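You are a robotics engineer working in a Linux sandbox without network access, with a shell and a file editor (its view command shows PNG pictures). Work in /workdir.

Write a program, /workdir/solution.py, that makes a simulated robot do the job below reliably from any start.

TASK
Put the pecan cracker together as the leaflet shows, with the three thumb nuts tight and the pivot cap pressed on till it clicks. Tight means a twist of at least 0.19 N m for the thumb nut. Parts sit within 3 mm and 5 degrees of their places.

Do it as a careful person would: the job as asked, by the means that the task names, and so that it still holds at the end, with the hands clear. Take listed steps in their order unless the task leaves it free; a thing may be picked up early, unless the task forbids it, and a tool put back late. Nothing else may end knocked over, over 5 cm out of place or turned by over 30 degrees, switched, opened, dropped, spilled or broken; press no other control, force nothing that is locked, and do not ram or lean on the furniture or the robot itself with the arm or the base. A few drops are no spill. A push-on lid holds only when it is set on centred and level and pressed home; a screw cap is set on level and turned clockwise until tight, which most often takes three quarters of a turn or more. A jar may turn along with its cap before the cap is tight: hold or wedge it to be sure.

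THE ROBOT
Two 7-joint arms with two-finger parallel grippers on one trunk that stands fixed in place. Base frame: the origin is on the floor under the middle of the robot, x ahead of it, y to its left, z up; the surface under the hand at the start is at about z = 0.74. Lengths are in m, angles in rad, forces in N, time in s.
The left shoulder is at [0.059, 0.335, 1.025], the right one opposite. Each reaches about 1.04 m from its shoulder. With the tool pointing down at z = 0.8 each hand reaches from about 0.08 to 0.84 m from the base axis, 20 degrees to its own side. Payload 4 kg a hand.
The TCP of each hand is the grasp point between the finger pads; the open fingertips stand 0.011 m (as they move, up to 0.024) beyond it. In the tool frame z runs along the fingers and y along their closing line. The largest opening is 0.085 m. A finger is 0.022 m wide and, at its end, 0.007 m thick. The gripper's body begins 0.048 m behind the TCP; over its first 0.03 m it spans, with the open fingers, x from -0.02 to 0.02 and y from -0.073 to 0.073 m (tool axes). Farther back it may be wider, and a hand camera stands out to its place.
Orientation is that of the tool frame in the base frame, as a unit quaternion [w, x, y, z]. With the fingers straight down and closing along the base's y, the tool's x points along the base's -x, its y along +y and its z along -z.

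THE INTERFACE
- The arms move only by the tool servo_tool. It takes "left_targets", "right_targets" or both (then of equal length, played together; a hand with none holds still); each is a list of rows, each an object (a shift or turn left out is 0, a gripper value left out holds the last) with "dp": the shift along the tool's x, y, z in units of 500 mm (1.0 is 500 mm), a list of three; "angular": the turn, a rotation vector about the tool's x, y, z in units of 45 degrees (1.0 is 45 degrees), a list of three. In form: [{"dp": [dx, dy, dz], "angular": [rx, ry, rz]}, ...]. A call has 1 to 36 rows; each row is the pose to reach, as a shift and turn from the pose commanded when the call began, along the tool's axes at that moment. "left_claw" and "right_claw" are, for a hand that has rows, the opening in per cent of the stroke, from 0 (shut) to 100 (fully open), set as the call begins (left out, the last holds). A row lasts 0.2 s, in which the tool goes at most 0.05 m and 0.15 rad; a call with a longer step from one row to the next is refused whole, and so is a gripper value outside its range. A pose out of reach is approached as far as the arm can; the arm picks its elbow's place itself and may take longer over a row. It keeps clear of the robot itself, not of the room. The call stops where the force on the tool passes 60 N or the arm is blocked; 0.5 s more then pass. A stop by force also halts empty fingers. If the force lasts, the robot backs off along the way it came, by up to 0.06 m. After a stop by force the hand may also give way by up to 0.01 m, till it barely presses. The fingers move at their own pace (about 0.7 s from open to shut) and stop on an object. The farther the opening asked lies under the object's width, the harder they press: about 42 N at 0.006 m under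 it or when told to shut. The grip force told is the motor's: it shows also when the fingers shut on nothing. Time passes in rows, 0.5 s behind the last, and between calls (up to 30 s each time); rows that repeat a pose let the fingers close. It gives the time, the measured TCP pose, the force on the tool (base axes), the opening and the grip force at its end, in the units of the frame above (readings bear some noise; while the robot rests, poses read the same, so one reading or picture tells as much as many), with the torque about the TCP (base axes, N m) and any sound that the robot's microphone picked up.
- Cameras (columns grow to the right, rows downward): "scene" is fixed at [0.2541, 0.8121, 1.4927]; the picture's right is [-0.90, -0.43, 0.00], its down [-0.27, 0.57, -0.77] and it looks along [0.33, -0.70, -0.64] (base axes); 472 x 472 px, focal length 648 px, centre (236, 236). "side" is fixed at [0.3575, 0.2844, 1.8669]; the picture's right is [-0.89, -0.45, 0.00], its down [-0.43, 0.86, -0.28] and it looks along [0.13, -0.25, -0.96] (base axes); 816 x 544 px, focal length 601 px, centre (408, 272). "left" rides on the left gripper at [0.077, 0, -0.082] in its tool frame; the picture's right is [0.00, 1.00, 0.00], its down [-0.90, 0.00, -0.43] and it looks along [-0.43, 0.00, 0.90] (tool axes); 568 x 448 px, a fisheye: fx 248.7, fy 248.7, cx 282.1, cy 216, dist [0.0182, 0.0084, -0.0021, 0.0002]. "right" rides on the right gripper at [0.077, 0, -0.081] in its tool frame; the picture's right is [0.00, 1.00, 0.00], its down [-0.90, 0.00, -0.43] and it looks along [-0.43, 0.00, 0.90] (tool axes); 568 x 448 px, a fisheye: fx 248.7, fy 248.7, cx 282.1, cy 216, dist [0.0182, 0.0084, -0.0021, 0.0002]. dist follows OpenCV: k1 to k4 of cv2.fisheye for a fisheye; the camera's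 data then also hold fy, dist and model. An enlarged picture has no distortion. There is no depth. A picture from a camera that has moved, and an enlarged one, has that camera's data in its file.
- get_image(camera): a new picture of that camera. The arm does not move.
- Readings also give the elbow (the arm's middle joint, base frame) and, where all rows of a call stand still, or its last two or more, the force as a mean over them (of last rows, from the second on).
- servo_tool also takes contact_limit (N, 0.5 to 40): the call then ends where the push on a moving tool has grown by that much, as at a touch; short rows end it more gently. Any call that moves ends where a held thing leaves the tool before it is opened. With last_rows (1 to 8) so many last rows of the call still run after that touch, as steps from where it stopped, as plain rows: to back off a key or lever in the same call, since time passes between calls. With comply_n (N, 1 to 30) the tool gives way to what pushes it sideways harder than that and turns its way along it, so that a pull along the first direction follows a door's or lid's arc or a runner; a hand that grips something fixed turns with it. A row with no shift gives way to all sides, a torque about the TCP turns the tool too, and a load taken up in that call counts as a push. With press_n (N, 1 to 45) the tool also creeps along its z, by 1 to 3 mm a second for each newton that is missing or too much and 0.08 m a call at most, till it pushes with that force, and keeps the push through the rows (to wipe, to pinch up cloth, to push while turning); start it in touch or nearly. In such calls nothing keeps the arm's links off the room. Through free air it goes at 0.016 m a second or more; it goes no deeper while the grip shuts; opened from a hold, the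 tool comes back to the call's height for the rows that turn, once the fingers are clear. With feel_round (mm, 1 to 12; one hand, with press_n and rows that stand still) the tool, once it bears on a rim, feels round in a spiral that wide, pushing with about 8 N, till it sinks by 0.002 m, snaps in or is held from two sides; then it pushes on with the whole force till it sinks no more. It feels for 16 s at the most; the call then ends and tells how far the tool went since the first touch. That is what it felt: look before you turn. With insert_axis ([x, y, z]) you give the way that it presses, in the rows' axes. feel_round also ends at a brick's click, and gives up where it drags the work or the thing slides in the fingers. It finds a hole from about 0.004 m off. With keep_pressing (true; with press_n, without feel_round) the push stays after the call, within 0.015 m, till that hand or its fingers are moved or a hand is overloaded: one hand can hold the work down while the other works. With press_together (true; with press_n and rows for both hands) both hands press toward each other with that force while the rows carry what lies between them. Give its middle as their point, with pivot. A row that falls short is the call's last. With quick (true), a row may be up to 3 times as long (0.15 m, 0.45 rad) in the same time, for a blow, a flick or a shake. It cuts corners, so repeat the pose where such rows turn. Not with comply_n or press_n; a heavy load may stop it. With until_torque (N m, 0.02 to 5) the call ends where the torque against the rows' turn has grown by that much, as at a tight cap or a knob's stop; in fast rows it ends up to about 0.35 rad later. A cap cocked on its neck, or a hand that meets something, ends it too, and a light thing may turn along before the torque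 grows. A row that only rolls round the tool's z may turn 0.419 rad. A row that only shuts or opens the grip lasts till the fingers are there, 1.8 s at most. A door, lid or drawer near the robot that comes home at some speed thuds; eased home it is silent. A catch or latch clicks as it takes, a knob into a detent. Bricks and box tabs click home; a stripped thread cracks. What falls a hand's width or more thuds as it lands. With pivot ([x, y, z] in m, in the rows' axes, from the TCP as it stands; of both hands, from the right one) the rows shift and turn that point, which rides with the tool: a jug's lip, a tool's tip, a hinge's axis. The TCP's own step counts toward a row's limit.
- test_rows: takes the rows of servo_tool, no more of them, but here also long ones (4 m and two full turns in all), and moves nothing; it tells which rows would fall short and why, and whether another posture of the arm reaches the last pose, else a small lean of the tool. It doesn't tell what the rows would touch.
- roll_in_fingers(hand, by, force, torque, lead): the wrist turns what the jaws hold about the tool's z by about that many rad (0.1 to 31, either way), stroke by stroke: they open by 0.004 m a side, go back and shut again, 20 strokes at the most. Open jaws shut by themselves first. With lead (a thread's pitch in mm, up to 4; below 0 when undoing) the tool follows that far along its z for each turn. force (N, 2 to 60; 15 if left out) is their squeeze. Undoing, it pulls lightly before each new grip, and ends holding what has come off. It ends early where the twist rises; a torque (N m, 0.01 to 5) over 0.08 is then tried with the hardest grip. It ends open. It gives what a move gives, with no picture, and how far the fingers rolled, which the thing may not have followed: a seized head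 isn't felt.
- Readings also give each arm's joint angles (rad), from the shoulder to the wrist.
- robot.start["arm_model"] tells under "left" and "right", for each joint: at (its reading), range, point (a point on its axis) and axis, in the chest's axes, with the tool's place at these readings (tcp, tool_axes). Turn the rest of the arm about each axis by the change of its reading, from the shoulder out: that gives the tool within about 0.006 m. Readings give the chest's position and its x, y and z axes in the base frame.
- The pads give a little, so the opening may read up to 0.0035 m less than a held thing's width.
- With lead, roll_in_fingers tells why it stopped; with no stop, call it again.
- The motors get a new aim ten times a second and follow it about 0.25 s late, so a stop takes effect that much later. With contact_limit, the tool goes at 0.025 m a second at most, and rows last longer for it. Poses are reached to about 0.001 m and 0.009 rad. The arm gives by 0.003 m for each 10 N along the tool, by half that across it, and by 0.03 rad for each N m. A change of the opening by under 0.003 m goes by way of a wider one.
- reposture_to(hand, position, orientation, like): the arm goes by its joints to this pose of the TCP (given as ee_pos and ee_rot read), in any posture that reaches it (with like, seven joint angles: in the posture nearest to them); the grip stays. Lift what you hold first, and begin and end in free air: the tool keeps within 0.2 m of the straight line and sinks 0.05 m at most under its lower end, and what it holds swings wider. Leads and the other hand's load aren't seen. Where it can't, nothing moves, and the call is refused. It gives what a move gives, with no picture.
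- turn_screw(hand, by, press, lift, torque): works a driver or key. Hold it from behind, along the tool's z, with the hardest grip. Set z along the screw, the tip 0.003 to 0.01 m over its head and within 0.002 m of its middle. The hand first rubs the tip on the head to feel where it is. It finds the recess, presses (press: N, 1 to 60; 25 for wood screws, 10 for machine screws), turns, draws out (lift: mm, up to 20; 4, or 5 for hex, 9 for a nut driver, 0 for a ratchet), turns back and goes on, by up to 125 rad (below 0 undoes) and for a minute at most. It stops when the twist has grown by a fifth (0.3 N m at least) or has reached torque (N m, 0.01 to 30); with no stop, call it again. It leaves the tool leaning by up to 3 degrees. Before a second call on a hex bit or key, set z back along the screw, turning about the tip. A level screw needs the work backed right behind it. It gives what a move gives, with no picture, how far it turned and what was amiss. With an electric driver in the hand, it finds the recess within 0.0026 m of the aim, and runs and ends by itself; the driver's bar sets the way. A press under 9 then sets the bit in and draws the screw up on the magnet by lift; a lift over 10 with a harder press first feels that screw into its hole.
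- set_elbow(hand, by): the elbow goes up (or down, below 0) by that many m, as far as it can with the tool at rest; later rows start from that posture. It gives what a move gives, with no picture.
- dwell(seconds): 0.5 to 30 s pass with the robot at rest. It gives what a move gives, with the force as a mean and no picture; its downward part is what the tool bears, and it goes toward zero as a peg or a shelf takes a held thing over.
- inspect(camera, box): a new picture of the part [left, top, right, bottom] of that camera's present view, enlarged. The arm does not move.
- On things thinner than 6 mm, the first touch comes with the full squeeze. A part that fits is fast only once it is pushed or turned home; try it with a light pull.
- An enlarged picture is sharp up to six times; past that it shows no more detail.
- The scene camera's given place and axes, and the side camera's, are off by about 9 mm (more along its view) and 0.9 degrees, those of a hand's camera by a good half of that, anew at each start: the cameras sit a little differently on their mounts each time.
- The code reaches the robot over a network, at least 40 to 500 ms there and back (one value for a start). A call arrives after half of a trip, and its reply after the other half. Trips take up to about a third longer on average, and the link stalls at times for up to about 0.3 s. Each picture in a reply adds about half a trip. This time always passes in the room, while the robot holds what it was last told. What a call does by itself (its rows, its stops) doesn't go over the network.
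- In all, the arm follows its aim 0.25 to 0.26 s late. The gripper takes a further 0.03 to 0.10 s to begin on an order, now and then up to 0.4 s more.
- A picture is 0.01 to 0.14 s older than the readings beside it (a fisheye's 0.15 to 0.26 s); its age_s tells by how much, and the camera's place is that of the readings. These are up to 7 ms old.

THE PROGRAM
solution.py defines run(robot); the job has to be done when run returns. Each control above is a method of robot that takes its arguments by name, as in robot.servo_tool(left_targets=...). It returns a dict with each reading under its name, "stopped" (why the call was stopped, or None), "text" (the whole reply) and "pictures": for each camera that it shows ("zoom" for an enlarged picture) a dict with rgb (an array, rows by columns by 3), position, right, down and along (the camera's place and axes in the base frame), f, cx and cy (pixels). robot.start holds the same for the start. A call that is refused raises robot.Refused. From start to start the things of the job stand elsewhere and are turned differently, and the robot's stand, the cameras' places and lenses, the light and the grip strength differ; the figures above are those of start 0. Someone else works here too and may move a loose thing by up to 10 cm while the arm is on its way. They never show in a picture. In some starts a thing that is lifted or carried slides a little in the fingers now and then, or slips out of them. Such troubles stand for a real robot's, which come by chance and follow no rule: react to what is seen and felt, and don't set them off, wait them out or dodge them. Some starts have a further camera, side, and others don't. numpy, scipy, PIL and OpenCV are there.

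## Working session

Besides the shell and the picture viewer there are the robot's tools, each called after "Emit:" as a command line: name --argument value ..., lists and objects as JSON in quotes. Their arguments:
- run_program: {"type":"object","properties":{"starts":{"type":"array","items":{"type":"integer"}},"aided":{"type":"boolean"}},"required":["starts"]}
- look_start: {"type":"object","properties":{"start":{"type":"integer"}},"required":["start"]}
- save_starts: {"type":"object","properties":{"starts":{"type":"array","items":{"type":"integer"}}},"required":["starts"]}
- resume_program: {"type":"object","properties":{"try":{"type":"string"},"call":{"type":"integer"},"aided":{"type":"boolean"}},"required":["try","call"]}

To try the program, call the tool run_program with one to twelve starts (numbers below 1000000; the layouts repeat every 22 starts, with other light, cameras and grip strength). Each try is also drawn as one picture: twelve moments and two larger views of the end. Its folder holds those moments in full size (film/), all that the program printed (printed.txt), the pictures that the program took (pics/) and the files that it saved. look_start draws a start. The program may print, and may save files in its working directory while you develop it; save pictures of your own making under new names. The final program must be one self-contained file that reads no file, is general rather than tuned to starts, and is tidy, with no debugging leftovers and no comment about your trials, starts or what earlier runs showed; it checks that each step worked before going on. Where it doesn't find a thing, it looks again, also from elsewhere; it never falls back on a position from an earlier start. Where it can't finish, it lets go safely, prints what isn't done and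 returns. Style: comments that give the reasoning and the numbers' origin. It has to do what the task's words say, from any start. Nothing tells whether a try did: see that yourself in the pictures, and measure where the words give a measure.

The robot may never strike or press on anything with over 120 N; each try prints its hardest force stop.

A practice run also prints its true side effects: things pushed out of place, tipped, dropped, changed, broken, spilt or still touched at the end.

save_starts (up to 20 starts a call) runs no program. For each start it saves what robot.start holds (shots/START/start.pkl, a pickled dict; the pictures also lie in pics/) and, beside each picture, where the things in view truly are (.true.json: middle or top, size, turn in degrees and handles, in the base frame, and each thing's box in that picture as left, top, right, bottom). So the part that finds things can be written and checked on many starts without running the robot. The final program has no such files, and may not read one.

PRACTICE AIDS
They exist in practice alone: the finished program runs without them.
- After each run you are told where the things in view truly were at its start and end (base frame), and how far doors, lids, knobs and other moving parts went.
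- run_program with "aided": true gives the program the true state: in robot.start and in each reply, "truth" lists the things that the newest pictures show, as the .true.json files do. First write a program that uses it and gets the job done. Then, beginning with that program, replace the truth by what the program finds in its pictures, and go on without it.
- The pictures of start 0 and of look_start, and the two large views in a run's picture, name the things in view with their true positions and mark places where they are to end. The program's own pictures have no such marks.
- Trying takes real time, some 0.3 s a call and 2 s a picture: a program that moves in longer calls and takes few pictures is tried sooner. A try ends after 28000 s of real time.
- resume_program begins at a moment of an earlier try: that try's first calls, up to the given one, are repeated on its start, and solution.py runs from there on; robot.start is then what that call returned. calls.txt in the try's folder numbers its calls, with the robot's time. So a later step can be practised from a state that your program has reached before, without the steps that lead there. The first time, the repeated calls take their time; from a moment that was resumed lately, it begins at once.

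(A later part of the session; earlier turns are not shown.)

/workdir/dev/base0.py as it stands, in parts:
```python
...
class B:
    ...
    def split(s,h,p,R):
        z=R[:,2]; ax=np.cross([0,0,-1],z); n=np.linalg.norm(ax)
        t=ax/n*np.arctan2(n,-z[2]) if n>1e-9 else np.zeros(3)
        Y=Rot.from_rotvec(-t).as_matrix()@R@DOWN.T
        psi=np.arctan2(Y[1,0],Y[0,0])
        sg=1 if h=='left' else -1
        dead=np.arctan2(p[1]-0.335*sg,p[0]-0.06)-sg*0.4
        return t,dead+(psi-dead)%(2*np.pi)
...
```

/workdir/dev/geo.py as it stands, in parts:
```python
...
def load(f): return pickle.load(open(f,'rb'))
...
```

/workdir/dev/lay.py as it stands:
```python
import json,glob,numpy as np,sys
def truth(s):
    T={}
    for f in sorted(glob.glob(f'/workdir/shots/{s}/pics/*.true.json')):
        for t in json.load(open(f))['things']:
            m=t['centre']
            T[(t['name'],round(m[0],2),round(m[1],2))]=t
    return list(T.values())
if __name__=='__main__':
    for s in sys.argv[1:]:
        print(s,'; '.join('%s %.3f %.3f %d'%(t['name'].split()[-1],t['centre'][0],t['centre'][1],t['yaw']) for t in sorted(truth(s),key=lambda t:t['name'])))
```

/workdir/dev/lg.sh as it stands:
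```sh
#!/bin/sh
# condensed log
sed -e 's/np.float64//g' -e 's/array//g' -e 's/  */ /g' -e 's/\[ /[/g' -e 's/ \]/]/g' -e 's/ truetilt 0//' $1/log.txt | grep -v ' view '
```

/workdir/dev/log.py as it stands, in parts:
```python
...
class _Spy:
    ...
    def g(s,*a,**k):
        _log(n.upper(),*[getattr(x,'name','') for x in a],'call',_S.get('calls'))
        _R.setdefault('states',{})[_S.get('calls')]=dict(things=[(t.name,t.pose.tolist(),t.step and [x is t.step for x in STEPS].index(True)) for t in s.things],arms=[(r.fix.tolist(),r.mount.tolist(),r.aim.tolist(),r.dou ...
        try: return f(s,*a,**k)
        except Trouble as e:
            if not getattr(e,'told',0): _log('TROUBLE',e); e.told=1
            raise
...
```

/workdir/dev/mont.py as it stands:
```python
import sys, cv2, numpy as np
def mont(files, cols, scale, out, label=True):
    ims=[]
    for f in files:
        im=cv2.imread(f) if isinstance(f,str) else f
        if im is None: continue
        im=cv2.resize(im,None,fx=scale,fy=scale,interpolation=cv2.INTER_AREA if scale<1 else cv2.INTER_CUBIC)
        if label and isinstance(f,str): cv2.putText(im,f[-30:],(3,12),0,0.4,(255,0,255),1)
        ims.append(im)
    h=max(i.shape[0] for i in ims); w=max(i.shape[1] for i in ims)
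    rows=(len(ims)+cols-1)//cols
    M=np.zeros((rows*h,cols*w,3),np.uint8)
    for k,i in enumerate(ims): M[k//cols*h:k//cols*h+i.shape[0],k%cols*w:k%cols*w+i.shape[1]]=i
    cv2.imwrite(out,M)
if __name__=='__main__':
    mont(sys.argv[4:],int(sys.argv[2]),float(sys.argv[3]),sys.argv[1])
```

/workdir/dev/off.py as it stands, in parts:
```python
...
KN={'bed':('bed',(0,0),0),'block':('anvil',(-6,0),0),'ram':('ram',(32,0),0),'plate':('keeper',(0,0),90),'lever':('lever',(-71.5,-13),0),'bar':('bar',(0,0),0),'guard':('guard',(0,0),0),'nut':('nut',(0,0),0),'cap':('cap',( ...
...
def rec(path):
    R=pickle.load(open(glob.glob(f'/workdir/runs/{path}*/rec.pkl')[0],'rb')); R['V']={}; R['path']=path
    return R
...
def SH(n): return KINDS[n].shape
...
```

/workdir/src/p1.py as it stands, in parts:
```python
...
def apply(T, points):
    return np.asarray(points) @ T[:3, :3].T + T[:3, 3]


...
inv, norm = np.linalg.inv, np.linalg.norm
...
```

Emit:
run_program --starts '[220,225,228,236,237,241]' --aided true

```text
start 220: the program ran to its end; ended at 2707 s after 821 calls; force stops 0; side effects: none; picture: runs/025_start220/film.png
truly, at the start (base frame, m): cracker bed middle [0.65, 0.063, 0.769], turned -35.0 degrees; anvil block middle [0.714, 0.292, 0.753], turned -170.0 degrees; ram middle [0.78, 0.267, 0.76], turned -97.0 degrees; keeper plate middle [0.628, 0.243, 0.745], turned -116.0 degrees; cracker lever middle [0.806, -0.291, 0.76], turned -176.0 degrees; connecting bar middle [0.503, -0.113, 0.745], turned -34.0 degrees; shell guard middle [0.674, 0.396, 0.76], turned -59.0 degrees; thumb nut middle [0.672, -0.109, 0.747], turned 39.0 degrees; thumb nut middle [0.401, -0.224, 0.747], turned 168.0 degrees; thumb nut middle [0.462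, -0.214, 0.747], turned 15.0 degrees; pivot cap middle [0.597, -0.137, 0.748], turned 15.0 degrees; parts tray middle [0.55, -0.29, 0.745], turned -90.0 degrees
truly, at the end (base frame, m): cracker bed middle [0.65, 0.063, 0.769], turned -35.0 degrees; anvil block middle [0.569, 0.135, 0.767], turned -35.0 degrees; ram middle [0.65, 0.078, 0.774], turned -35.0 degrees; keeper plate middle [0.649, 0.079, 0.78], turned 145.0 degrees; cracker lever middle [0.774, -0.03, 0.774], turned -35.0 degrees; connecting bar middle [0.701, 0.043, 0.779], turned -35.0 degrees; shell guard middle [0.608, 0.107, 0.774], turned 145.0 degrees; thumb nut middle [0.565, 0.138, 0.787], turned 144.0 degrees; thumb nut middle [0.633, 0.056, 0.792], turned 29.0 degrees; thumb nut middle [0.665, 0.101, 0.792], turned -44.0 degrees; pivot cap middle [0.708, 0.0, 0.783], turned 100.0 degrees; parts tray middle [0.55, -0.29, 0.745], turned -90.0 degrees
Trouble: tumbled.
Trouble: the nut isn't where it was.
Trouble: tumbled.
Trouble: tumbled.
Trouble: tumbled.
Trouble: tumbled.
Trouble: the guard isn't where it was.
Trouble: neither hand can get at the guard.
Trouble: the guard isn't where it was.
The cracker is assembled.

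start 225: the program ran to its end; ended at 1980 s after 607 calls; force stops 0; side effects: none; picture: runs/025_start225/film.png
truly, at the start (base frame, m): cracker bed middle [0.656, 0.026, 0.769], turned -89.0 degrees; anvil block middle [0.538, 0.273, 0.753], turned -173.0 degrees; ram middle [0.441, 0.157, 0.76], turned 91.0 degrees; keeper plate middle [0.706, 0.239, 0.745], turned -62.0 degrees; cracker lever middle [0.783, -0.362, 0.76], turned -9.0 degrees; connecting bar middle [0.711, -0.165, 0.745], turned -21.0 degrees; shell guard middle [0.885, 0.334, 0.76], turned 103.0 degrees; thumb nut middle [0.506, -0.019, 0.747], turned -16.0 degrees; thumb nut middle [0.542, -0.375, 0.747], turned -130.0 degrees; thumb nut middle [0.402, -0.204, 0.751], turned -133.0 degrees; pivot cap middle [0.441, -0.013, 0.748], turned 142.0 degrees; parts tray middle [0.425, -0.198, 0.745], turned -85.0 degrees
truly, at the end (base frame, m): cracker bed middle [0.656, 0.026, 0.769], turned -89.0 degrees; anvil block middle [0.666, 0.134, 0.767], turned -89.0 degrees; ram middle [0.668, 0.036, 0.774], turned -89.0 degrees; keeper plate middle [0.668, 0.037, 0.78], turned -89.0 degrees; cracker lever middle [0.653, -0.129, 0.774], turned -89.0 degrees; connecting bar middle [0.669, -0.027, 0.779], turned -90.0 degrees; shell guard middle [0.667, 0.087, 0.774], turned 91.0 degrees; thumb nut middle [0.666, 0.139, 0.787], turned 2.0 degrees; thumb nut middle [0.64, 0.036, 0.792], turned 20.0 degrees; thumb nut middle [0.696, 0.037, 0.792], turned 174.0 degrees; pivot cap middle [0.639, -0.058, 0.783], turned -7.0 degrees; parts tray middle [0.425, -0.198, 0.745], turned -85.0 degrees
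Trouble: tumbled.
Trouble: tumbled.
Trouble: tumbled.
Trouble: tumbled.
Trouble: the fingers didn't close on the cap.
Trouble: tumbled.
The cracker is assembled.

start 228: the program ran to its end; ended at 2305 s after 712 calls; force stops 0; side effects: none; picture: runs/025_start228/film.png
truly, at the start (base frame, m): cracker bed middle [0.495, -0.074, 0.769], turned 16.0 degrees; anvil block middle [0.726, 0.244, 0.753], turned -109.0 degrees; ram middle [0.566, 0.281, 0.76], turned -104.0 degrees; keeper plate middle [0.735, 0.051, 0.745], turned 66.0 degrees; cracker lever middle [0.785, -0.466, 0.76], turned -109.0 degrees; connecting bar middle [0.445, -0.441, 0.745], turned 94.0 degrees; shell guard middle [0.738, -0.047, 0.76], turned 110.0 degrees; thumb nut middle [0.589, -0.225, 0.747], turned -132.0 degrees; thumb nut middle [0.698, -0.25, 0.747], turned -61.0 degrees; thumb nut middle [0.62, -0.297, 0.749], turned 83.0 degrees; pivot cap middle [0.468, -0.244, 0.748], turned -44.0 degrees; parts tray middle [0.577, -0.366, 0.745], turned -76.0 degrees
truly, at the end (base frame, m): cracker bed middle [0.495, -0.074, 0.769], turned 16.0 degrees; anvil block middle [0.388, -0.092, 0.767], turned 16.0 degrees; ram middle [0.483, -0.064, 0.774], turned 16.0 degrees; keeper plate middle [0.482, -0.066, 0.78], turned 16.0 degrees; cracker lever middle [0.645, -0.037, 0.774], turned 15.0 degrees; connecting bar middle [0.544, -0.048, 0.779], turned 16.0 degrees; shell guard middle [0.434, -0.078, 0.774], turned -164.0 degrees; thumb nut middle [0.382, -0.093, 0.787], turned -43.0 degrees; thumb nut middle [0.489, -0.092, 0.792], turned -3.0 degrees; thumb nut middle [0.474, -0.038, 0.792], turned -112.0 degrees; pivot cap middle [0.58, -0.069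, 0.783], turned -110.0 degrees; parts tray middle [0.576, -0.371, 0.745], turned -76.0 degrees
Trouble: tumbled.
Trouble: the fingers didn't close on the nut.
Trouble: tumbled.
Trouble: neither hand can get at the ram.
Trouble: tumbled.
Trouble: tumbled.
Trouble: tumbled.
The cracker is assembled.

start 236: the program ran to its end; ended at 2577 s after 873 calls; force stops 0; side effects: none; picture: runs/025_start236/film.png
truly, at the start (base frame, m): cracker bed middle [0.726, -0.105, 0.769], turned -96.0 degrees; anvil block middle [0.6, 0.052, 0.753], turned 82.0 degrees; ram middle [0.68, 0.314, 0.76], turned -176.0 degrees; keeper plate middle [0.946, 0.147, 0.745], turned 69.0 degrees; cracker lever middle [0.525, -0.11, 0.76], turned 175.0 degrees; connecting bar middle [0.52, -0.217, 0.745], turned -9.0 degrees; shell guard middle [0.727, 0.111, 0.76], turned -53.0 degrees; thumb nut middle [0.758, -0.327, 0.747], turned -31.0 degrees; thumb nut middle [0.691, -0.309, 0.747], turned 28.0 degrees; thumb nut middle [0.821, -0.331, 0.747], turned 178.0 degrees; pivot cap middle [0.555, -0.326, 0.752], turned 43.0 degrees; parts tray middle [0.571, -0.385, 0.745], turned -79.0 degrees
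truly, at the end (base frame, m): cracker bed middle [0.726, -0.105, 0.769], turned -96.0 degrees; anvil block middle [0.75, 0.0, 0.767], turned -97.0 degrees; ram middle [0.739, -0.099, 0.774], turned -96.0 degrees; keeper plate middle [0.739, -0.097, 0.78], turned -96.0 degrees; cracker lever middle [0.704, -0.259, 0.774], turned -97.0 degrees; connecting bar middle [0.732, -0.161, 0.779], turned -96.0 degrees; shell guard middle [0.745, -0.047, 0.774], turned 84.0 degrees; thumb nut middle [0.751, 0.006, 0.787], turned 26.0 degrees; thumb nut middle [0.712, -0.093, 0.792], turned 129.0 degrees; thumb nut middle [0.767, -0.099, 0.792], turned 35.0 degrees; pivot cap middle [0.699, -0.187, 0.783], turned -102.0 degrees; parts tray middle [0.571, -0.385, 0.745], turned -79.0 degrees
Trouble: tumbled.
Trouble: tumbled.
Trouble: tumbled.
Trouble: tumbled.
Trouble: tumbled.
Trouble: tumbled.
The cracker is assembled.

start 237: the program ran to its end; ended at 2492 s after 804 calls; force stops 0; side effects: none; picture: runs/025_start237/film.png
truly, at the start (base frame, m): cracker bed middle [0.406, 0.123, 0.769], turned 66.0 degrees; anvil block middle [0.578, -0.016, 0.753], turned 25.0 degrees; ram middle [0.678, -0.146, 0.76], turned 49.0 degrees; keeper plate middle [0.681, 0.077, 0.745], turned 178.0 degrees; cracker lever middle [0.776, -0.127, 0.76], turned 83.0 degrees; connecting bar middle [0.533, -0.213, 0.745], turned -33.0 degrees; shell guard middle [0.698, 0.205, 0.76], turned -60.0 degrees; thumb nut middle [0.44, -0.337, 0.747], turned 135.0 degrees; thumb nut middle [0.666, -0.362, 0.747], turned 53.0 degrees; thumb nut middle [0.446, -0.43, 0.747], turned 72.0 degrees; pivot cap middle [0.638, -0.457, 0.748], turned 145.0 degrees;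 parts tray middle [0.55, -0.39, 0.745], turned -90.0 degrees
truly, at the end (base frame, m): cracker bed middle [0.406, 0.123, 0.769], turned 66.0 degrees; anvil block middle [0.352, 0.031, 0.767], turned 66.0 degrees; ram middle [0.392, 0.122, 0.774], turned 66.0 degrees; keeper plate middle [0.391, 0.12, 0.78], turned -114.0 degrees; cracker lever middle [0.474, 0.264, 0.774], turned 66.0 degrees; connecting bar middle [0.418, 0.178, 0.779], turned 66.0 degrees; shell guard middle [0.371, 0.074, 0.774], turned 66.0 degrees; thumb nut middle [0.349, 0.025, 0.787], turned 31.0 degrees; thumb nut middle [0.417, 0.107, 0.792], turned 137.0 degrees; thumb nut middle [0.366, 0.13, 0.792], turned 0.0 degrees; pivot cap middle [0.457, 0.193, 0.783], turned -40.0 degrees; parts tray middle [0.55, -0.39, 0.745], turned -90.0 degrees
Trouble: tumbled.
Trouble: tumbled.
Trouble: the nut isn't where it was.
Trouble: tumbled.
Trouble: tumbled.
Trouble: the nut isn't where it was.
Trouble: the nut isn't where it was.
Trouble: the cap isn't where it was.
Trouble: the bar slipped out of the fingers.
Trouble: tumbled.
The cracker is assembled.

start 241: the program ran to its end; ended at 2227 s after 710 calls; force stops 0; side effects: none; picture: runs/025_start241/film.png
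truly, at the start (base frame, m): cracker bed middle [0.45, 0.038, 0.769], turned 79.0 degrees; anvil block middle [0.711, 0.075, 0.753], turned -89.0 degrees; ram middle [0.697, 0.241, 0.76], turned -37.0 degrees; keeper plate middle [0.784, 0.229, 0.745], turned -27.0 degrees; cracker lever middle [0.728, -0.129, 0.76], turned -164.0 degrees; connecting bar middle [0.621, 0.062, 0.745], turned -174.0 degrees; shell guard middle [0.578, 0.286, 0.76], turned -120.0 degrees; thumb nut middle [0.745, -0.4, 0.747], turned 119.0 degrees; thumb nut middle [0.412, -0.254, 0.747], turned -97.0 degrees; thumb nut middle [0.697, -0.007, 0.747], turned -21.0 degrees; pivot cap middle [0.744, -0.291, 0.748], turned 109.0 degrees; parts tray middle [0.55, -0.29, 0.745], turned -90.0 degrees
truly, at the end (base frame, m): cracker bed middle [0.45, 0.038, 0.769], turned 79.0 degrees; anvil block middle [0.418, -0.065, 0.767], turned 79.0 degrees; ram middle [0.437, 0.032, 0.774], turned 78.0 degrees; keeper plate middle [0.436, 0.031, 0.78], turned 79.0 degrees; cracker lever middle [0.484, 0.189, 0.774], turned 79.0 degrees; connecting bar middle [0.449, 0.093, 0.779], turned 79.0 degrees; shell guard middle [0.427, -0.019, 0.774], turned -101.0 degrees; thumb nut middle [0.463, 0.025, 0.792], turned -68.0 degrees; thumb nut middle [0.416, -0.071, 0.787], turned -52.0 degrees; thumb nut middle [0.408, 0.036, 0.792], turned -167.0 degrees; pivot cap middle [0.483, 0.117, 0.783], turned -106.0 degrees; parts tray middle [0.55, -0.29, 0.745], turned -90.0 degrees
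Trouble: tumbled.
Trouble: the nut isn't where it was.
Trouble: tumbled.
Trouble: the nut slipped out of the fingers.
Trouble: the nut slipped out of the fingers.
Trouble: the nut slipped out of the fingers.
Trouble: tumbled.
Trouble: tumbled.
The cracker is assembled.
```

```bash
cd /workdir; python dev/sum.py 025
```

```text
220(L0) |anv l0/0> !!298[tumbled] S ^ |anv r2/65> r0/0 ^ i |nut r0/0> ^ !!813[nut isn't where it was] S |nut l2/0> r2/65> l0/0 ^ i w26 w31 |ram l2/4> !!1562[tumbled] S ^ |ram r3/65> l0/0 ^ i |kee l1/0 i |nut ^ !!1999[tumbled] S ^ |nut l0/0 l2/65> r2/65> ^ l0/0 ^ i w28 w30 |nut r0/0 i w28 w30 |lev r1/8> l0/8 i |cap r0/0> !!3393[tumbled] S ^ |cap r2/65> r0/4 ^ i <snap> |bar l0/0 i SHOVE i |gua l0/0> !!3773[tumbled] S ^ |gua l0/17 no-guard !!3849[guard isn't where it was] S |gua !!3921[neither hand can get at guard] S |gua l0/17 no-guard !!4024[guard isn't where it was] S |gua r2/65> no-guard l0/0 ^ i END4199 G33
225(L5) |anv !!251[tumbled] S ^ |anv l3/65> l0/0 ^ i |nut !!649[tumbled] S ^ |nut l2/65> l0/0 ^ i w37 |ram !!1220[tumbled] S ^ |ram r3/65> l0/0 ^ i |kee l1/0 i |nut r0/0> !!1616[tumbled] S ^ |nut l2/65> l0/0 ^ i w32 |nut r0/0 i w30 |lev r0/0 i |cap !!2622[fingers didn't close on cap] S |cap r0/0 i <snap> |bar r0/0 i SHOVE i |gua l1/22> ^ !!2994[tumbled] S ^ |gua r3/65> l0/0 ^ i END3187 G39
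228(L8) |anv l0/0> !!293[tumbled] S ^ |anv l2/0> r2/65> r0/0 ^ i |nut r0/0> !!730[fingers didn't close on nut] S |nut r0/0 i w34 |ram l0/0> !!1267[tumbled] S ^ |ram !!1378[neither hand can get at ram] S |ram l3/65> r0/0 ^ i |kee l0/4> r1/0 i |nut r1/4> ^ !!1847[tumbled] S ^ |nut l2/65> r0/0 ^ i w41 |nut r0/0 i w29 |lev l0/17> r0/22> ^ l0/0 i |cap !!2973[tumbled] S ^ |cap l2/65> r2/65> ^ r0/0 ^ i <snap> |bar r0/0 i |gua ^ !!3427[tumbled] S ^ |gua r2/65> l2/65> ^ no-guard r0/0 ^ i END3652 G44
236(L16) |anv l0/0> !!264[tumbled] S ^ |anv l3/65> l3/65> ^ r0/22 ^ i |nut r0/0> ^ !!814[tumbled] S ^ |nut r0/12 i w32 |ram l0/0> !!1536[tumbled] S ^ |ram l3/65> r0/0 ^ i |kee l0/40> r1/4 i |nut r0/8> !!1975[tumbled] S ^ |nut l2/65> r0/8 ^ i w05 w34 |nut l2/65> r2/65> ^ r2/65> ^ r0/0 ^ i w32 |lev r0/0 i |cap r0/0> ^ !!3347[tumbled] S ^ |cap l2/65> r2/65> ^ r0/0 ^ i <snap> |bar r0/0 i |gua l0/0> ^ !!3749[tumbled] S ^ |gua r2/65> l2/65> ^ r0/12 ^ i ^ END3962 G36
237(L17) |anv r0/0> !!267[tumbled] S ^ |anv r3/65> l0/0 ^ i |nut ^ !!691[tumbled] S ^ |nut l2/0> no-nut !!801[nut isn't where it was] S |nut l2/65> r2/65> ^ l0/0 ^ i w32 |ram r0/0> !!1474[tumbled] S ^ |ram r3/65> l0/0 ^ i |kee l1/0 i |nut !!1814[tumbled] S ^ |nut l2/0> !!1923[nut isn't where it was] S |nut l2/0> no-nut !!2032[nut isn't where it was] S |nut r2/65> l0/0 ^ i w37 |nut r0/0 i w32 |lev r2/0> l0/0 i |cap r0/0> ^ !!3176[cap isn't where it was] S |cap l2/65> r2/65> ^ l0/0 ^ i <snap> |bar r0/0 !!3469[bar slipped out of fingers] S |bar SHOVE i r0/0 i SHOVE i |gua l0/0> !!3710[tumbled] S ^ |gua l3/65> l0/0 ^ i END3869 G30
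241(L21) |anv l0/0> !!279[tumbled] S ^ |anv l2/0> r2/65> r0/0 ^ i |nut ^ !!745[nut isn't where it was] S |nut r2/65> r0/0 ^ i w42 |ram l0/0> !!1324[tumbled] S |ram l0/0 i |kee l1/4 i |nut r0/0> !!1644[nut slipped out of fingers] S ^ |nut r0/0 !!1767[nut slipped out of fingers] S |nut r2/0> l2/65> l0/0 ^ !!1976[nut slipped out of fingers] S |nut l0/0 i i i i i i i w30 |nut r0/0 i w35 |lev r1/0 i |cap r0/0> ^ !!3059[tumbled] S ^ |cap r2/65> l2/65> ^ l0/0 ^ i <snap> |bar l0/0 i |gua l0/0> !!3407[tumbled] S |gua l0/0 i END3523 G44
```

```bash
cd /workdir && dev/lg.sh runs/025_start241 | sed -n '/^1976/,/TIGHTEN/p' | sed -n '/PLAN/,$p' | grep "see_loose nut\|see_held\|conta=10\|conta=8\|G4. .*play l 3" | sed 's/STOP.*/STOP/; s/ seen [0-9.]*//; s/fit#//' | cut -c1-190 | head -32; for s in 220 225 237; do dev/lg.sh runs/025_start$s | grep "see_fitted \(lever\|ram\)\|SHOVE" | sed 's/ seen [0-9.]*//' | cut -c1-150; done
```

```text
2099 179 see_loose nut v [93] q 0.91 moved [-0.48 -0.73 -0.02] [0. 0.01 -2.41] lean 0.0 err [0.59 0.27 -0.01] yaw 0
2105 play l 12 t=1282 goal [353.6 -9.7 767.6] off [0.81 -2.87 0.15] 0.2 open 43.2 G0 F [-0.4 -0.3 0.5] M [-0.01 -0.04 0.01] q567 0.7 0.7 1.6 conta=8 
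2117 180 see_held nut v [94] q 0.82 moved [-0.85 -3.2 -0.68] [-1.61 0.26 -0.] lean 1.4 err [0.55 -2.24 3.59] yaw 0 truetilt 1
2123 182 see_held nut v [95] q 0.95 moved [-0.01 0.01 -0.34] [-0.77 0.18 -0.02] lean 0.6 err [0.72 -2.68 4.47] yaw 0 truetilt 2
2127 play l 11 t=1292 goal [410.4 39.1 818.6] off [1.31 -0.99 12.09] 0.4 open 24.9 G43 F [-0.2 -0.6 1.2] M [0.02 -0.02 0.01] q567 0.3 0.8 0.8 conta=10 STOP
2133 184 see_held nut v [96] q 0.89 moved [0.14 0.16 -0.28] [0.09 0.02 -0.] lean 0.3 err [0.32 -1.95 3.68] yaw 0 truetilt 3
2138 play l 12 t=1297 goal [410.2 38.8 818.7] off [0.85 0.14 12.04] 0.4 open 24.9 G43 F [-0.4 0.3 1.2] M [-0.02 -0.02 -0.02] q567 0.3 0.8 0.8 conta=10 STOP
2145 186 see_held nut v [97] q 0.92 moved [0.05 0.23 -0.25] [0.17 -0.02 -0.01] lean 0.4 err [0.35 -2.22 3.94] yaw 0 truetilt 3
2151 play l 12 t=1303 goal [409.9 37.5 818.9] off [-1.39 -0.66 4.51] 0.4 open 24.9 G42 F [-1.7 -1.5 8.7] M [-0.09 0.07 0.05] q567 0.3 0.8 0.7 conta=10 
2159 188 see_held nut v [98] q 0.95 moved [-0.03 -0.3 -0.28] [-1.55 0.31 -0.] lean 1.5 err [0.59 -2.15 2.68] yaw 0
2163 play l 12 t=1308 goal [410.1 39. 819.3] off [-1.41 0.31 11.41] 0.1 open 24.9 G42 F [0.4 -0.2 0.2] M [-0.01 -0.01 0.02] q567 0.4 0.8 0.7 conta=10 STOP
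2170 190 see_held nut v [99] q 0.95 moved [0.03 0.09 -0.17] [-0.22 0.04 -0.01] lean 0.3 err [1.08 -2.28 2.49] yaw 0 truetilt 2
2174 play l 12 t=1313 goal [409. 37.9 819.5] off [0.47 0.14 11.38] 0.3 open 24.9 G43 F [-0.3 0.2 -0.1] M [0. 0.01 0.02] q567 0.4 0.9 0.7 conta=10 STOP
2181 192 see_held nut v [100] q 0.97 moved [0.07 0.1 -0.17] [-0.02 -0.04 -0.01] lean 0.2 err [0.49 -1.76 2.72] yaw 0 truetilt 2
2186 play l 12 t=1319 goal [410.8 37.3 819.3] off [-1.19 -0.66 10.34] 0.4 open 24.9 G43 F [-2. -1. -0.3] M [-0.01 0.05 -0.02] q567 0.4 0.8 0.7 conta=10 STOP
2191 194 see_held nut v [101] q 0.96 moved [0.02 0.16 -0.12] [0.18 -0.08 -0.02] lean 0.4 err [0.34 -1.35 3.07] yaw 0 truetilt 2
2197 play l 12 t=1325 goal [409.4 35.5 819.6] off [-1. 0.41 3.94] 0.5 open 24.9 G43 F [-1.7 1.1 5.9] M [0.03 0.11 0.02] q567 0.4 0.8 0.7 conta=10 
1838 fit#115 see_fitted ram v [65] q 0.96 moved [-0.27 1.03 0.02] [0.09 0.22 -0.1] lean 0.2 err [-0.98 0.63 -0.15] yaw -0
3294 fit#154 see_fitted lever v [99] q 0.94 moved [-0.43 1.08 0.03] [0.12 0.02 0.05] lean 0.1 err [-0.43 0.81 0.12] yaw 0
3612 fit#353 see_fitted lever v [116] q 0.87 moved [-0.17 -0.23 0.] [0.26 -0.05 0.11] lean 0.3 err [0.3 0.27 0.29] yaw 0
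3617 fit#355 see_fitted ram v [117] q 0.91 moved [-0.09 0.14 0.13] [0.23 -0.11 -0.04] lean 0.3 err [0.33 0.11 0.28] yaw -0
3672 fit#365 see_fitted lever v [122] q 0.92 moved [-0.43 -0.12 -0.03] [0.12 -0.01 1.12] lean 0.1 err [-0.75 0.37 -0.2] yaw 0
3672 SHOVE lever call 670
3701 fit#367 see_fitted lever v [123] q 0.82 moved [0.82 0.41 -0.02] [0.35 -0.16 -0.03] lean 0.4 err [0.3 1.3 0.24] yaw -0
1476 fit#57 see_fitted ram v [56] q 0.88 moved [-0.58 0.05 -0.15] [-0.02 -0.15 0.2] lean 0.1 err [-1.11 1.23 -0.27] yaw 0
2598 fit#91 see_fitted lever v [85] q 0.88 moved [0.4 2.02 0.08] [0.33 0.02 0.06] lean 0.3 err [-0.28 0.63 -0.36] yaw -0
2793 fit#101 see_fitted lever v [97] q 0.94 moved [-0.04 -0.9 -0.01] [0.32 -0.4 0.18] lean 0.5 err [-0.46 0.4 0.05] yaw 0
2798 fit#103 see_fitted ram v [98] q 0.91 moved [-0.12 0.16 0.11] [0.28 -0.07 -0.11] lean 0.3 err [0.76 0.87 0.24] yaw -0
2860 fit#113 see_fitted lever v [103] q 0.94 moved [-0.17 -0.22 -0.03] [0.37 -0.4 2.79] lean 0.5 err [-0.14 0.01 -0.02] yaw -0
2860 SHOVE lever call 514
2897 fit#115 see_fitted lever v [104] q 0.91 moved [-0.02 0.08 -0.04] [0.29 -0.23 -0.21] lean 0.4 err [0.43 0.19 0.23] yaw -0
1721 fit#72 see_fitted ram v [72] q 0.92 moved [0.56 1.24 0.18] [-0.31 0.05 0.] lean 0.3 err [-0.63 0.46 0.49] yaw -0
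3063 fit#157 see_fitted lever v [117] q 0.84 moved [0.3 0.54 -0.02] [-0.28 0.03 -0.77] lean 0.3 err [0.5 0.29 0.12] yaw 0
3445 fit#267 see_fitted lever v [137] q 0.92 moved [0.01 0.23 0.07] [-0.33 -0.11 -0.01] lean 0.3 err [0.44 0.61 0.29] yaw 0
3450 fit#269 see_fitted ram v [138] q 0.94 moved [0.28 0.05 0.03] [-0.37 -0.11 -0.31] lean 0.4 err [0.19 0.54 0.25] yaw -1
3536 fit#276 see_fitted lever v [147] q 0.92 moved [-0. 0.02 0.07] [-0.36 -0.12 0.] lean 0.4 err [0.58 0.61 0.18] yaw 0
3540 fit#278 see_fitted ram v [148] q 0.93 moved [0.08 -0.01 0.02] [-0.36 -0.06 -0.08] lean 0.4 err [0.31 0.79 0.42] yaw -1
3540 SHOVE ram call 685
3564 fit#280 see_fitted ram v [149] q 0.90 moved [-0.44 0.12 0.01] [0.03 0.07 0.14] lean 0.1 err [0.13 0.26 0.14] yaw -0
3621 fit#336 see_fitted lever v [154] q 0.91 moved [0.1 0.24 -0.01] [-0.15 -0.06 -1.82] lean 0.2 err [0.18 1.22 0.18] yaw 0
3621 SHOVE lever call 712
3644 fit#338 see_fitted lever v [155] q 0.93 moved [0.05 0.06 -0.04] [-0.06 0.46 0.15] lean 0.5 err [0.09 0.33 0.29] yaw -0
```

```bash
cd /workdir && cat > dev/slide.py <<'E'
# true in-hand offset (tool frame) from the assumed hold at first look, and error left after the fit
from off import *
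rows=[]
for pat in sys.argv[1:]:
  for d in sorted(glob.glob('/workdir/runs/%s*/rec.pkl'%pat)):
    R=pickle.load(open(d,'rb')); F=R['fits']; last=None
    for k,f in enumerate(F):
        if f['tag'] in('take','see_loose'): last=1
        if f['tag']=='see_held' and last:
            last=None; g=[x for x in F[k:k+40] if x['views']==f['views'] and x['tag']=='see_held']; g=g[-1] if len(g)>28 else f
            c=[t for t in f['truth'] or [] if KN.get(t['name'].split()[-1],[0])[0]==f['name']]
            sh=SH(f['name']); m=apply(f['T0'],sh.middle)
            t=min(c,key=lambda t:norm(np.array(t['centre'])-m),default=None)
            if t is None or f['T0'][2,2]<.9 or f['name']=='lever': continue
            A=R['views'][f['views'][0]]['tool'][:3,:3]
            rows.append((d.split('/')[-2],f['name'],(np.array(t['centre'])-m)@A*1e3,(np.array(t['centre'])-apply(g['T'],sh.middle))@A*1e3,t['tilt'],f['q'],g['q']))
small=[r for r in rows if norm(r[2])<2.2 and r[4]<4]
print(len(rows),len(small))
for n in sorted({r[1] for r in small}):
    a=np.array([r[2] for r in small if r[1]==n]); b=np.array([r[3] for r in small if r[1]==n]); print(n,len(a),'before',a.mean(0),a.std(0),'after',b.mean(0),b.std(0))
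for r in rows:
    if not(norm(r[2])<2.2 and r[4]<4): print(r[0][:3],r[0][9:],r[1],r[2].round(1),'->',r[3].round(1),'t%d q%.2f %.2f'%r[4:])
E
cd dev; OMP_NUM_THREADS=1 python slide.py 019 021 022 023 025
```

```text
193 164
anvil 41 before [ 0.23 -0.11 -0.56] [0.74 0.58 0.43] after [ 0.21 -0.09 -0.54] [0.68 0.55 0.47]
bar 8 before [ 0.47  0.28 -0.45] [0.86 0.52 0.22] after [ 0.53  0.29 -0.19] [0.56 0.51 0.35]
cap 16 before [-0.3   0.03 -0.53] [0.62 0.41 0.69] after [-4.13  0.05 -2.77] [2.35 0.46 1.23]
guard 21 before [ 0.24  0.21 -0.44] [1.07 0.43 0.57] after [-0.97  0.12 -1.53] [2.09 0.49 1.28]
keeper 12 before [ 0.2  -0.22 -0.45] [1.04 0.58 0.4 ] after [ 0.6  -0.24 -0.59] [0.81 0.62 0.28]
nut 48 before [ 0.09  0.12 -0.2 ] [0.58 0.5  0.56] after [-0.02  0.03 -0.16] [0.57 0.46 0.47]
ram 18 before [ 0.49  0.11 -0.13] [0.76 0.53 0.49] after [0.25 0.16 0.32] [0.75 0.53 0.63]
019 220 cap [-2.4  0.5 -0.6] -> [-2.3  0.4 -0.8] t0 q0.81 0.81
019 220 bar [ 2.5  0.5 -0.2] -> [ 2.1  0.8 -0.3] t0 q0.98 0.98
019 222 nut [-1.  -0.6  3.1] -> [-1.7 -0.1  2.5] t1 q0.93 0.93
019 222 nut [-2.8 -1.  -0.8] -> [-5.4 -1.4 -3.7] t180 q0.46 0.50
019 228 nut [ 0.5 -0.6 -2.1] -> [-0.8 -0.6 -4.7] t20 q0.65 0.29
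019 238 keeper [-1.9  0.6  2.4] -> [-0.6  1.   0.4] t1 q0.97 0.97
019 238 nut [-1.9 -0.4 -0. ] -> [-3.3 -0.5 -2.5] t180 q0.43 0.37
022 237 anvil [0.9 0.9 2.7] -> [-0.5  0.7  1.1] t2 q0.91 0.91
023 237 anvil [-0.6  0.1  2.6] -> [-1.2 -0.3  1.4] t2 q0.87 0.87
023 238 anvil [-2.1  0.4 -0.5] -> [ 0.6  0.7 -0.8] t4 q0.91 0.91
025 220 anvil [ 2.1  0.6 -0.5] -> [ 1.4  0.7 -0.9] t0 q0.87 0.87
025 220 nut [ 0.2  0.6 -2.4] -> [ 1.8  0.5 -1.9] t0 q0.89 0.89
025 220 nut [ 0.5  0.2 -2.2] -> [ 2.4  0.1 -1.7] t1 q0.89 0.89
025 220 cap [-1.  -0.1 -2.7] -> [-4.5 -0.  -5. ] t0 q0.76 0.44
025 220 guard [ 2.2  0.6 -0.1] -> [ 0.2  0.6 -2.9] t0 q0.79 0.34
025 220 guard [ 0.5 -0.1 -2.2] -> [-2.9 -0.2 -5.2] t0 q0.73 0.41
025 225 ram [-0.4 -1.1 -2.2] -> [ 0.4 -1.1 -0.8] t1 q0.88 0.88
025 225 keeper [ 2.9  0.3 -0.6] -> [ 1.6  0.1 -0.7] t0 q0.97 0.97
025 228 nut [ 1.6  0.3 -2.3] -> [-0.   0.4 -5.1] t20 q0.64 0.31
025 236 anvil [-1.6 -0.9 -1.3] -> [-3.5 -0.5 -2.5] t0 q0.67 0.19
025 237 anvil [-0.4  0.6 -2.1] -> [ 0.9  0.5 -1.5] t1 q0.95 0.95
025 237 cap [-0.9  0.4 -2.4] -> [ 0.6  0.4 -2.1] t1 q0.91 0.91
025 237 bar [-0.7 -0.8  2.6] -> [-4.9 -0.7 -0.1] t1 q0.77 0.58
025 241 anvil [-0.4  1.5  3.2] -> [-2.6  1.3  2.1] t3 q0.50 0.22
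025 241 anvil [ 0.6 -0.6 -2.6] -> [ 1.4 -0.5 -2. ] t0 q0.91 0.91
025 241 nut [ 3.2  0.3 -2.1] -> [ 2.8  0.5 -1.6] t1 q0.88 0.88
025 241 ram [-1.9 -0.3  2.6] -> [-9.5  0.3  5.6] t5 q0.75 0.27
025 241 nut [1.2 1.2 4.8] -> [-1.9  1.   4.2] t1 q0.82 0.82
025 241 cap [-2.5  0.9 -0.6] -> [-1.3  0.8 -0.7] t0 q0.81 0.81
```

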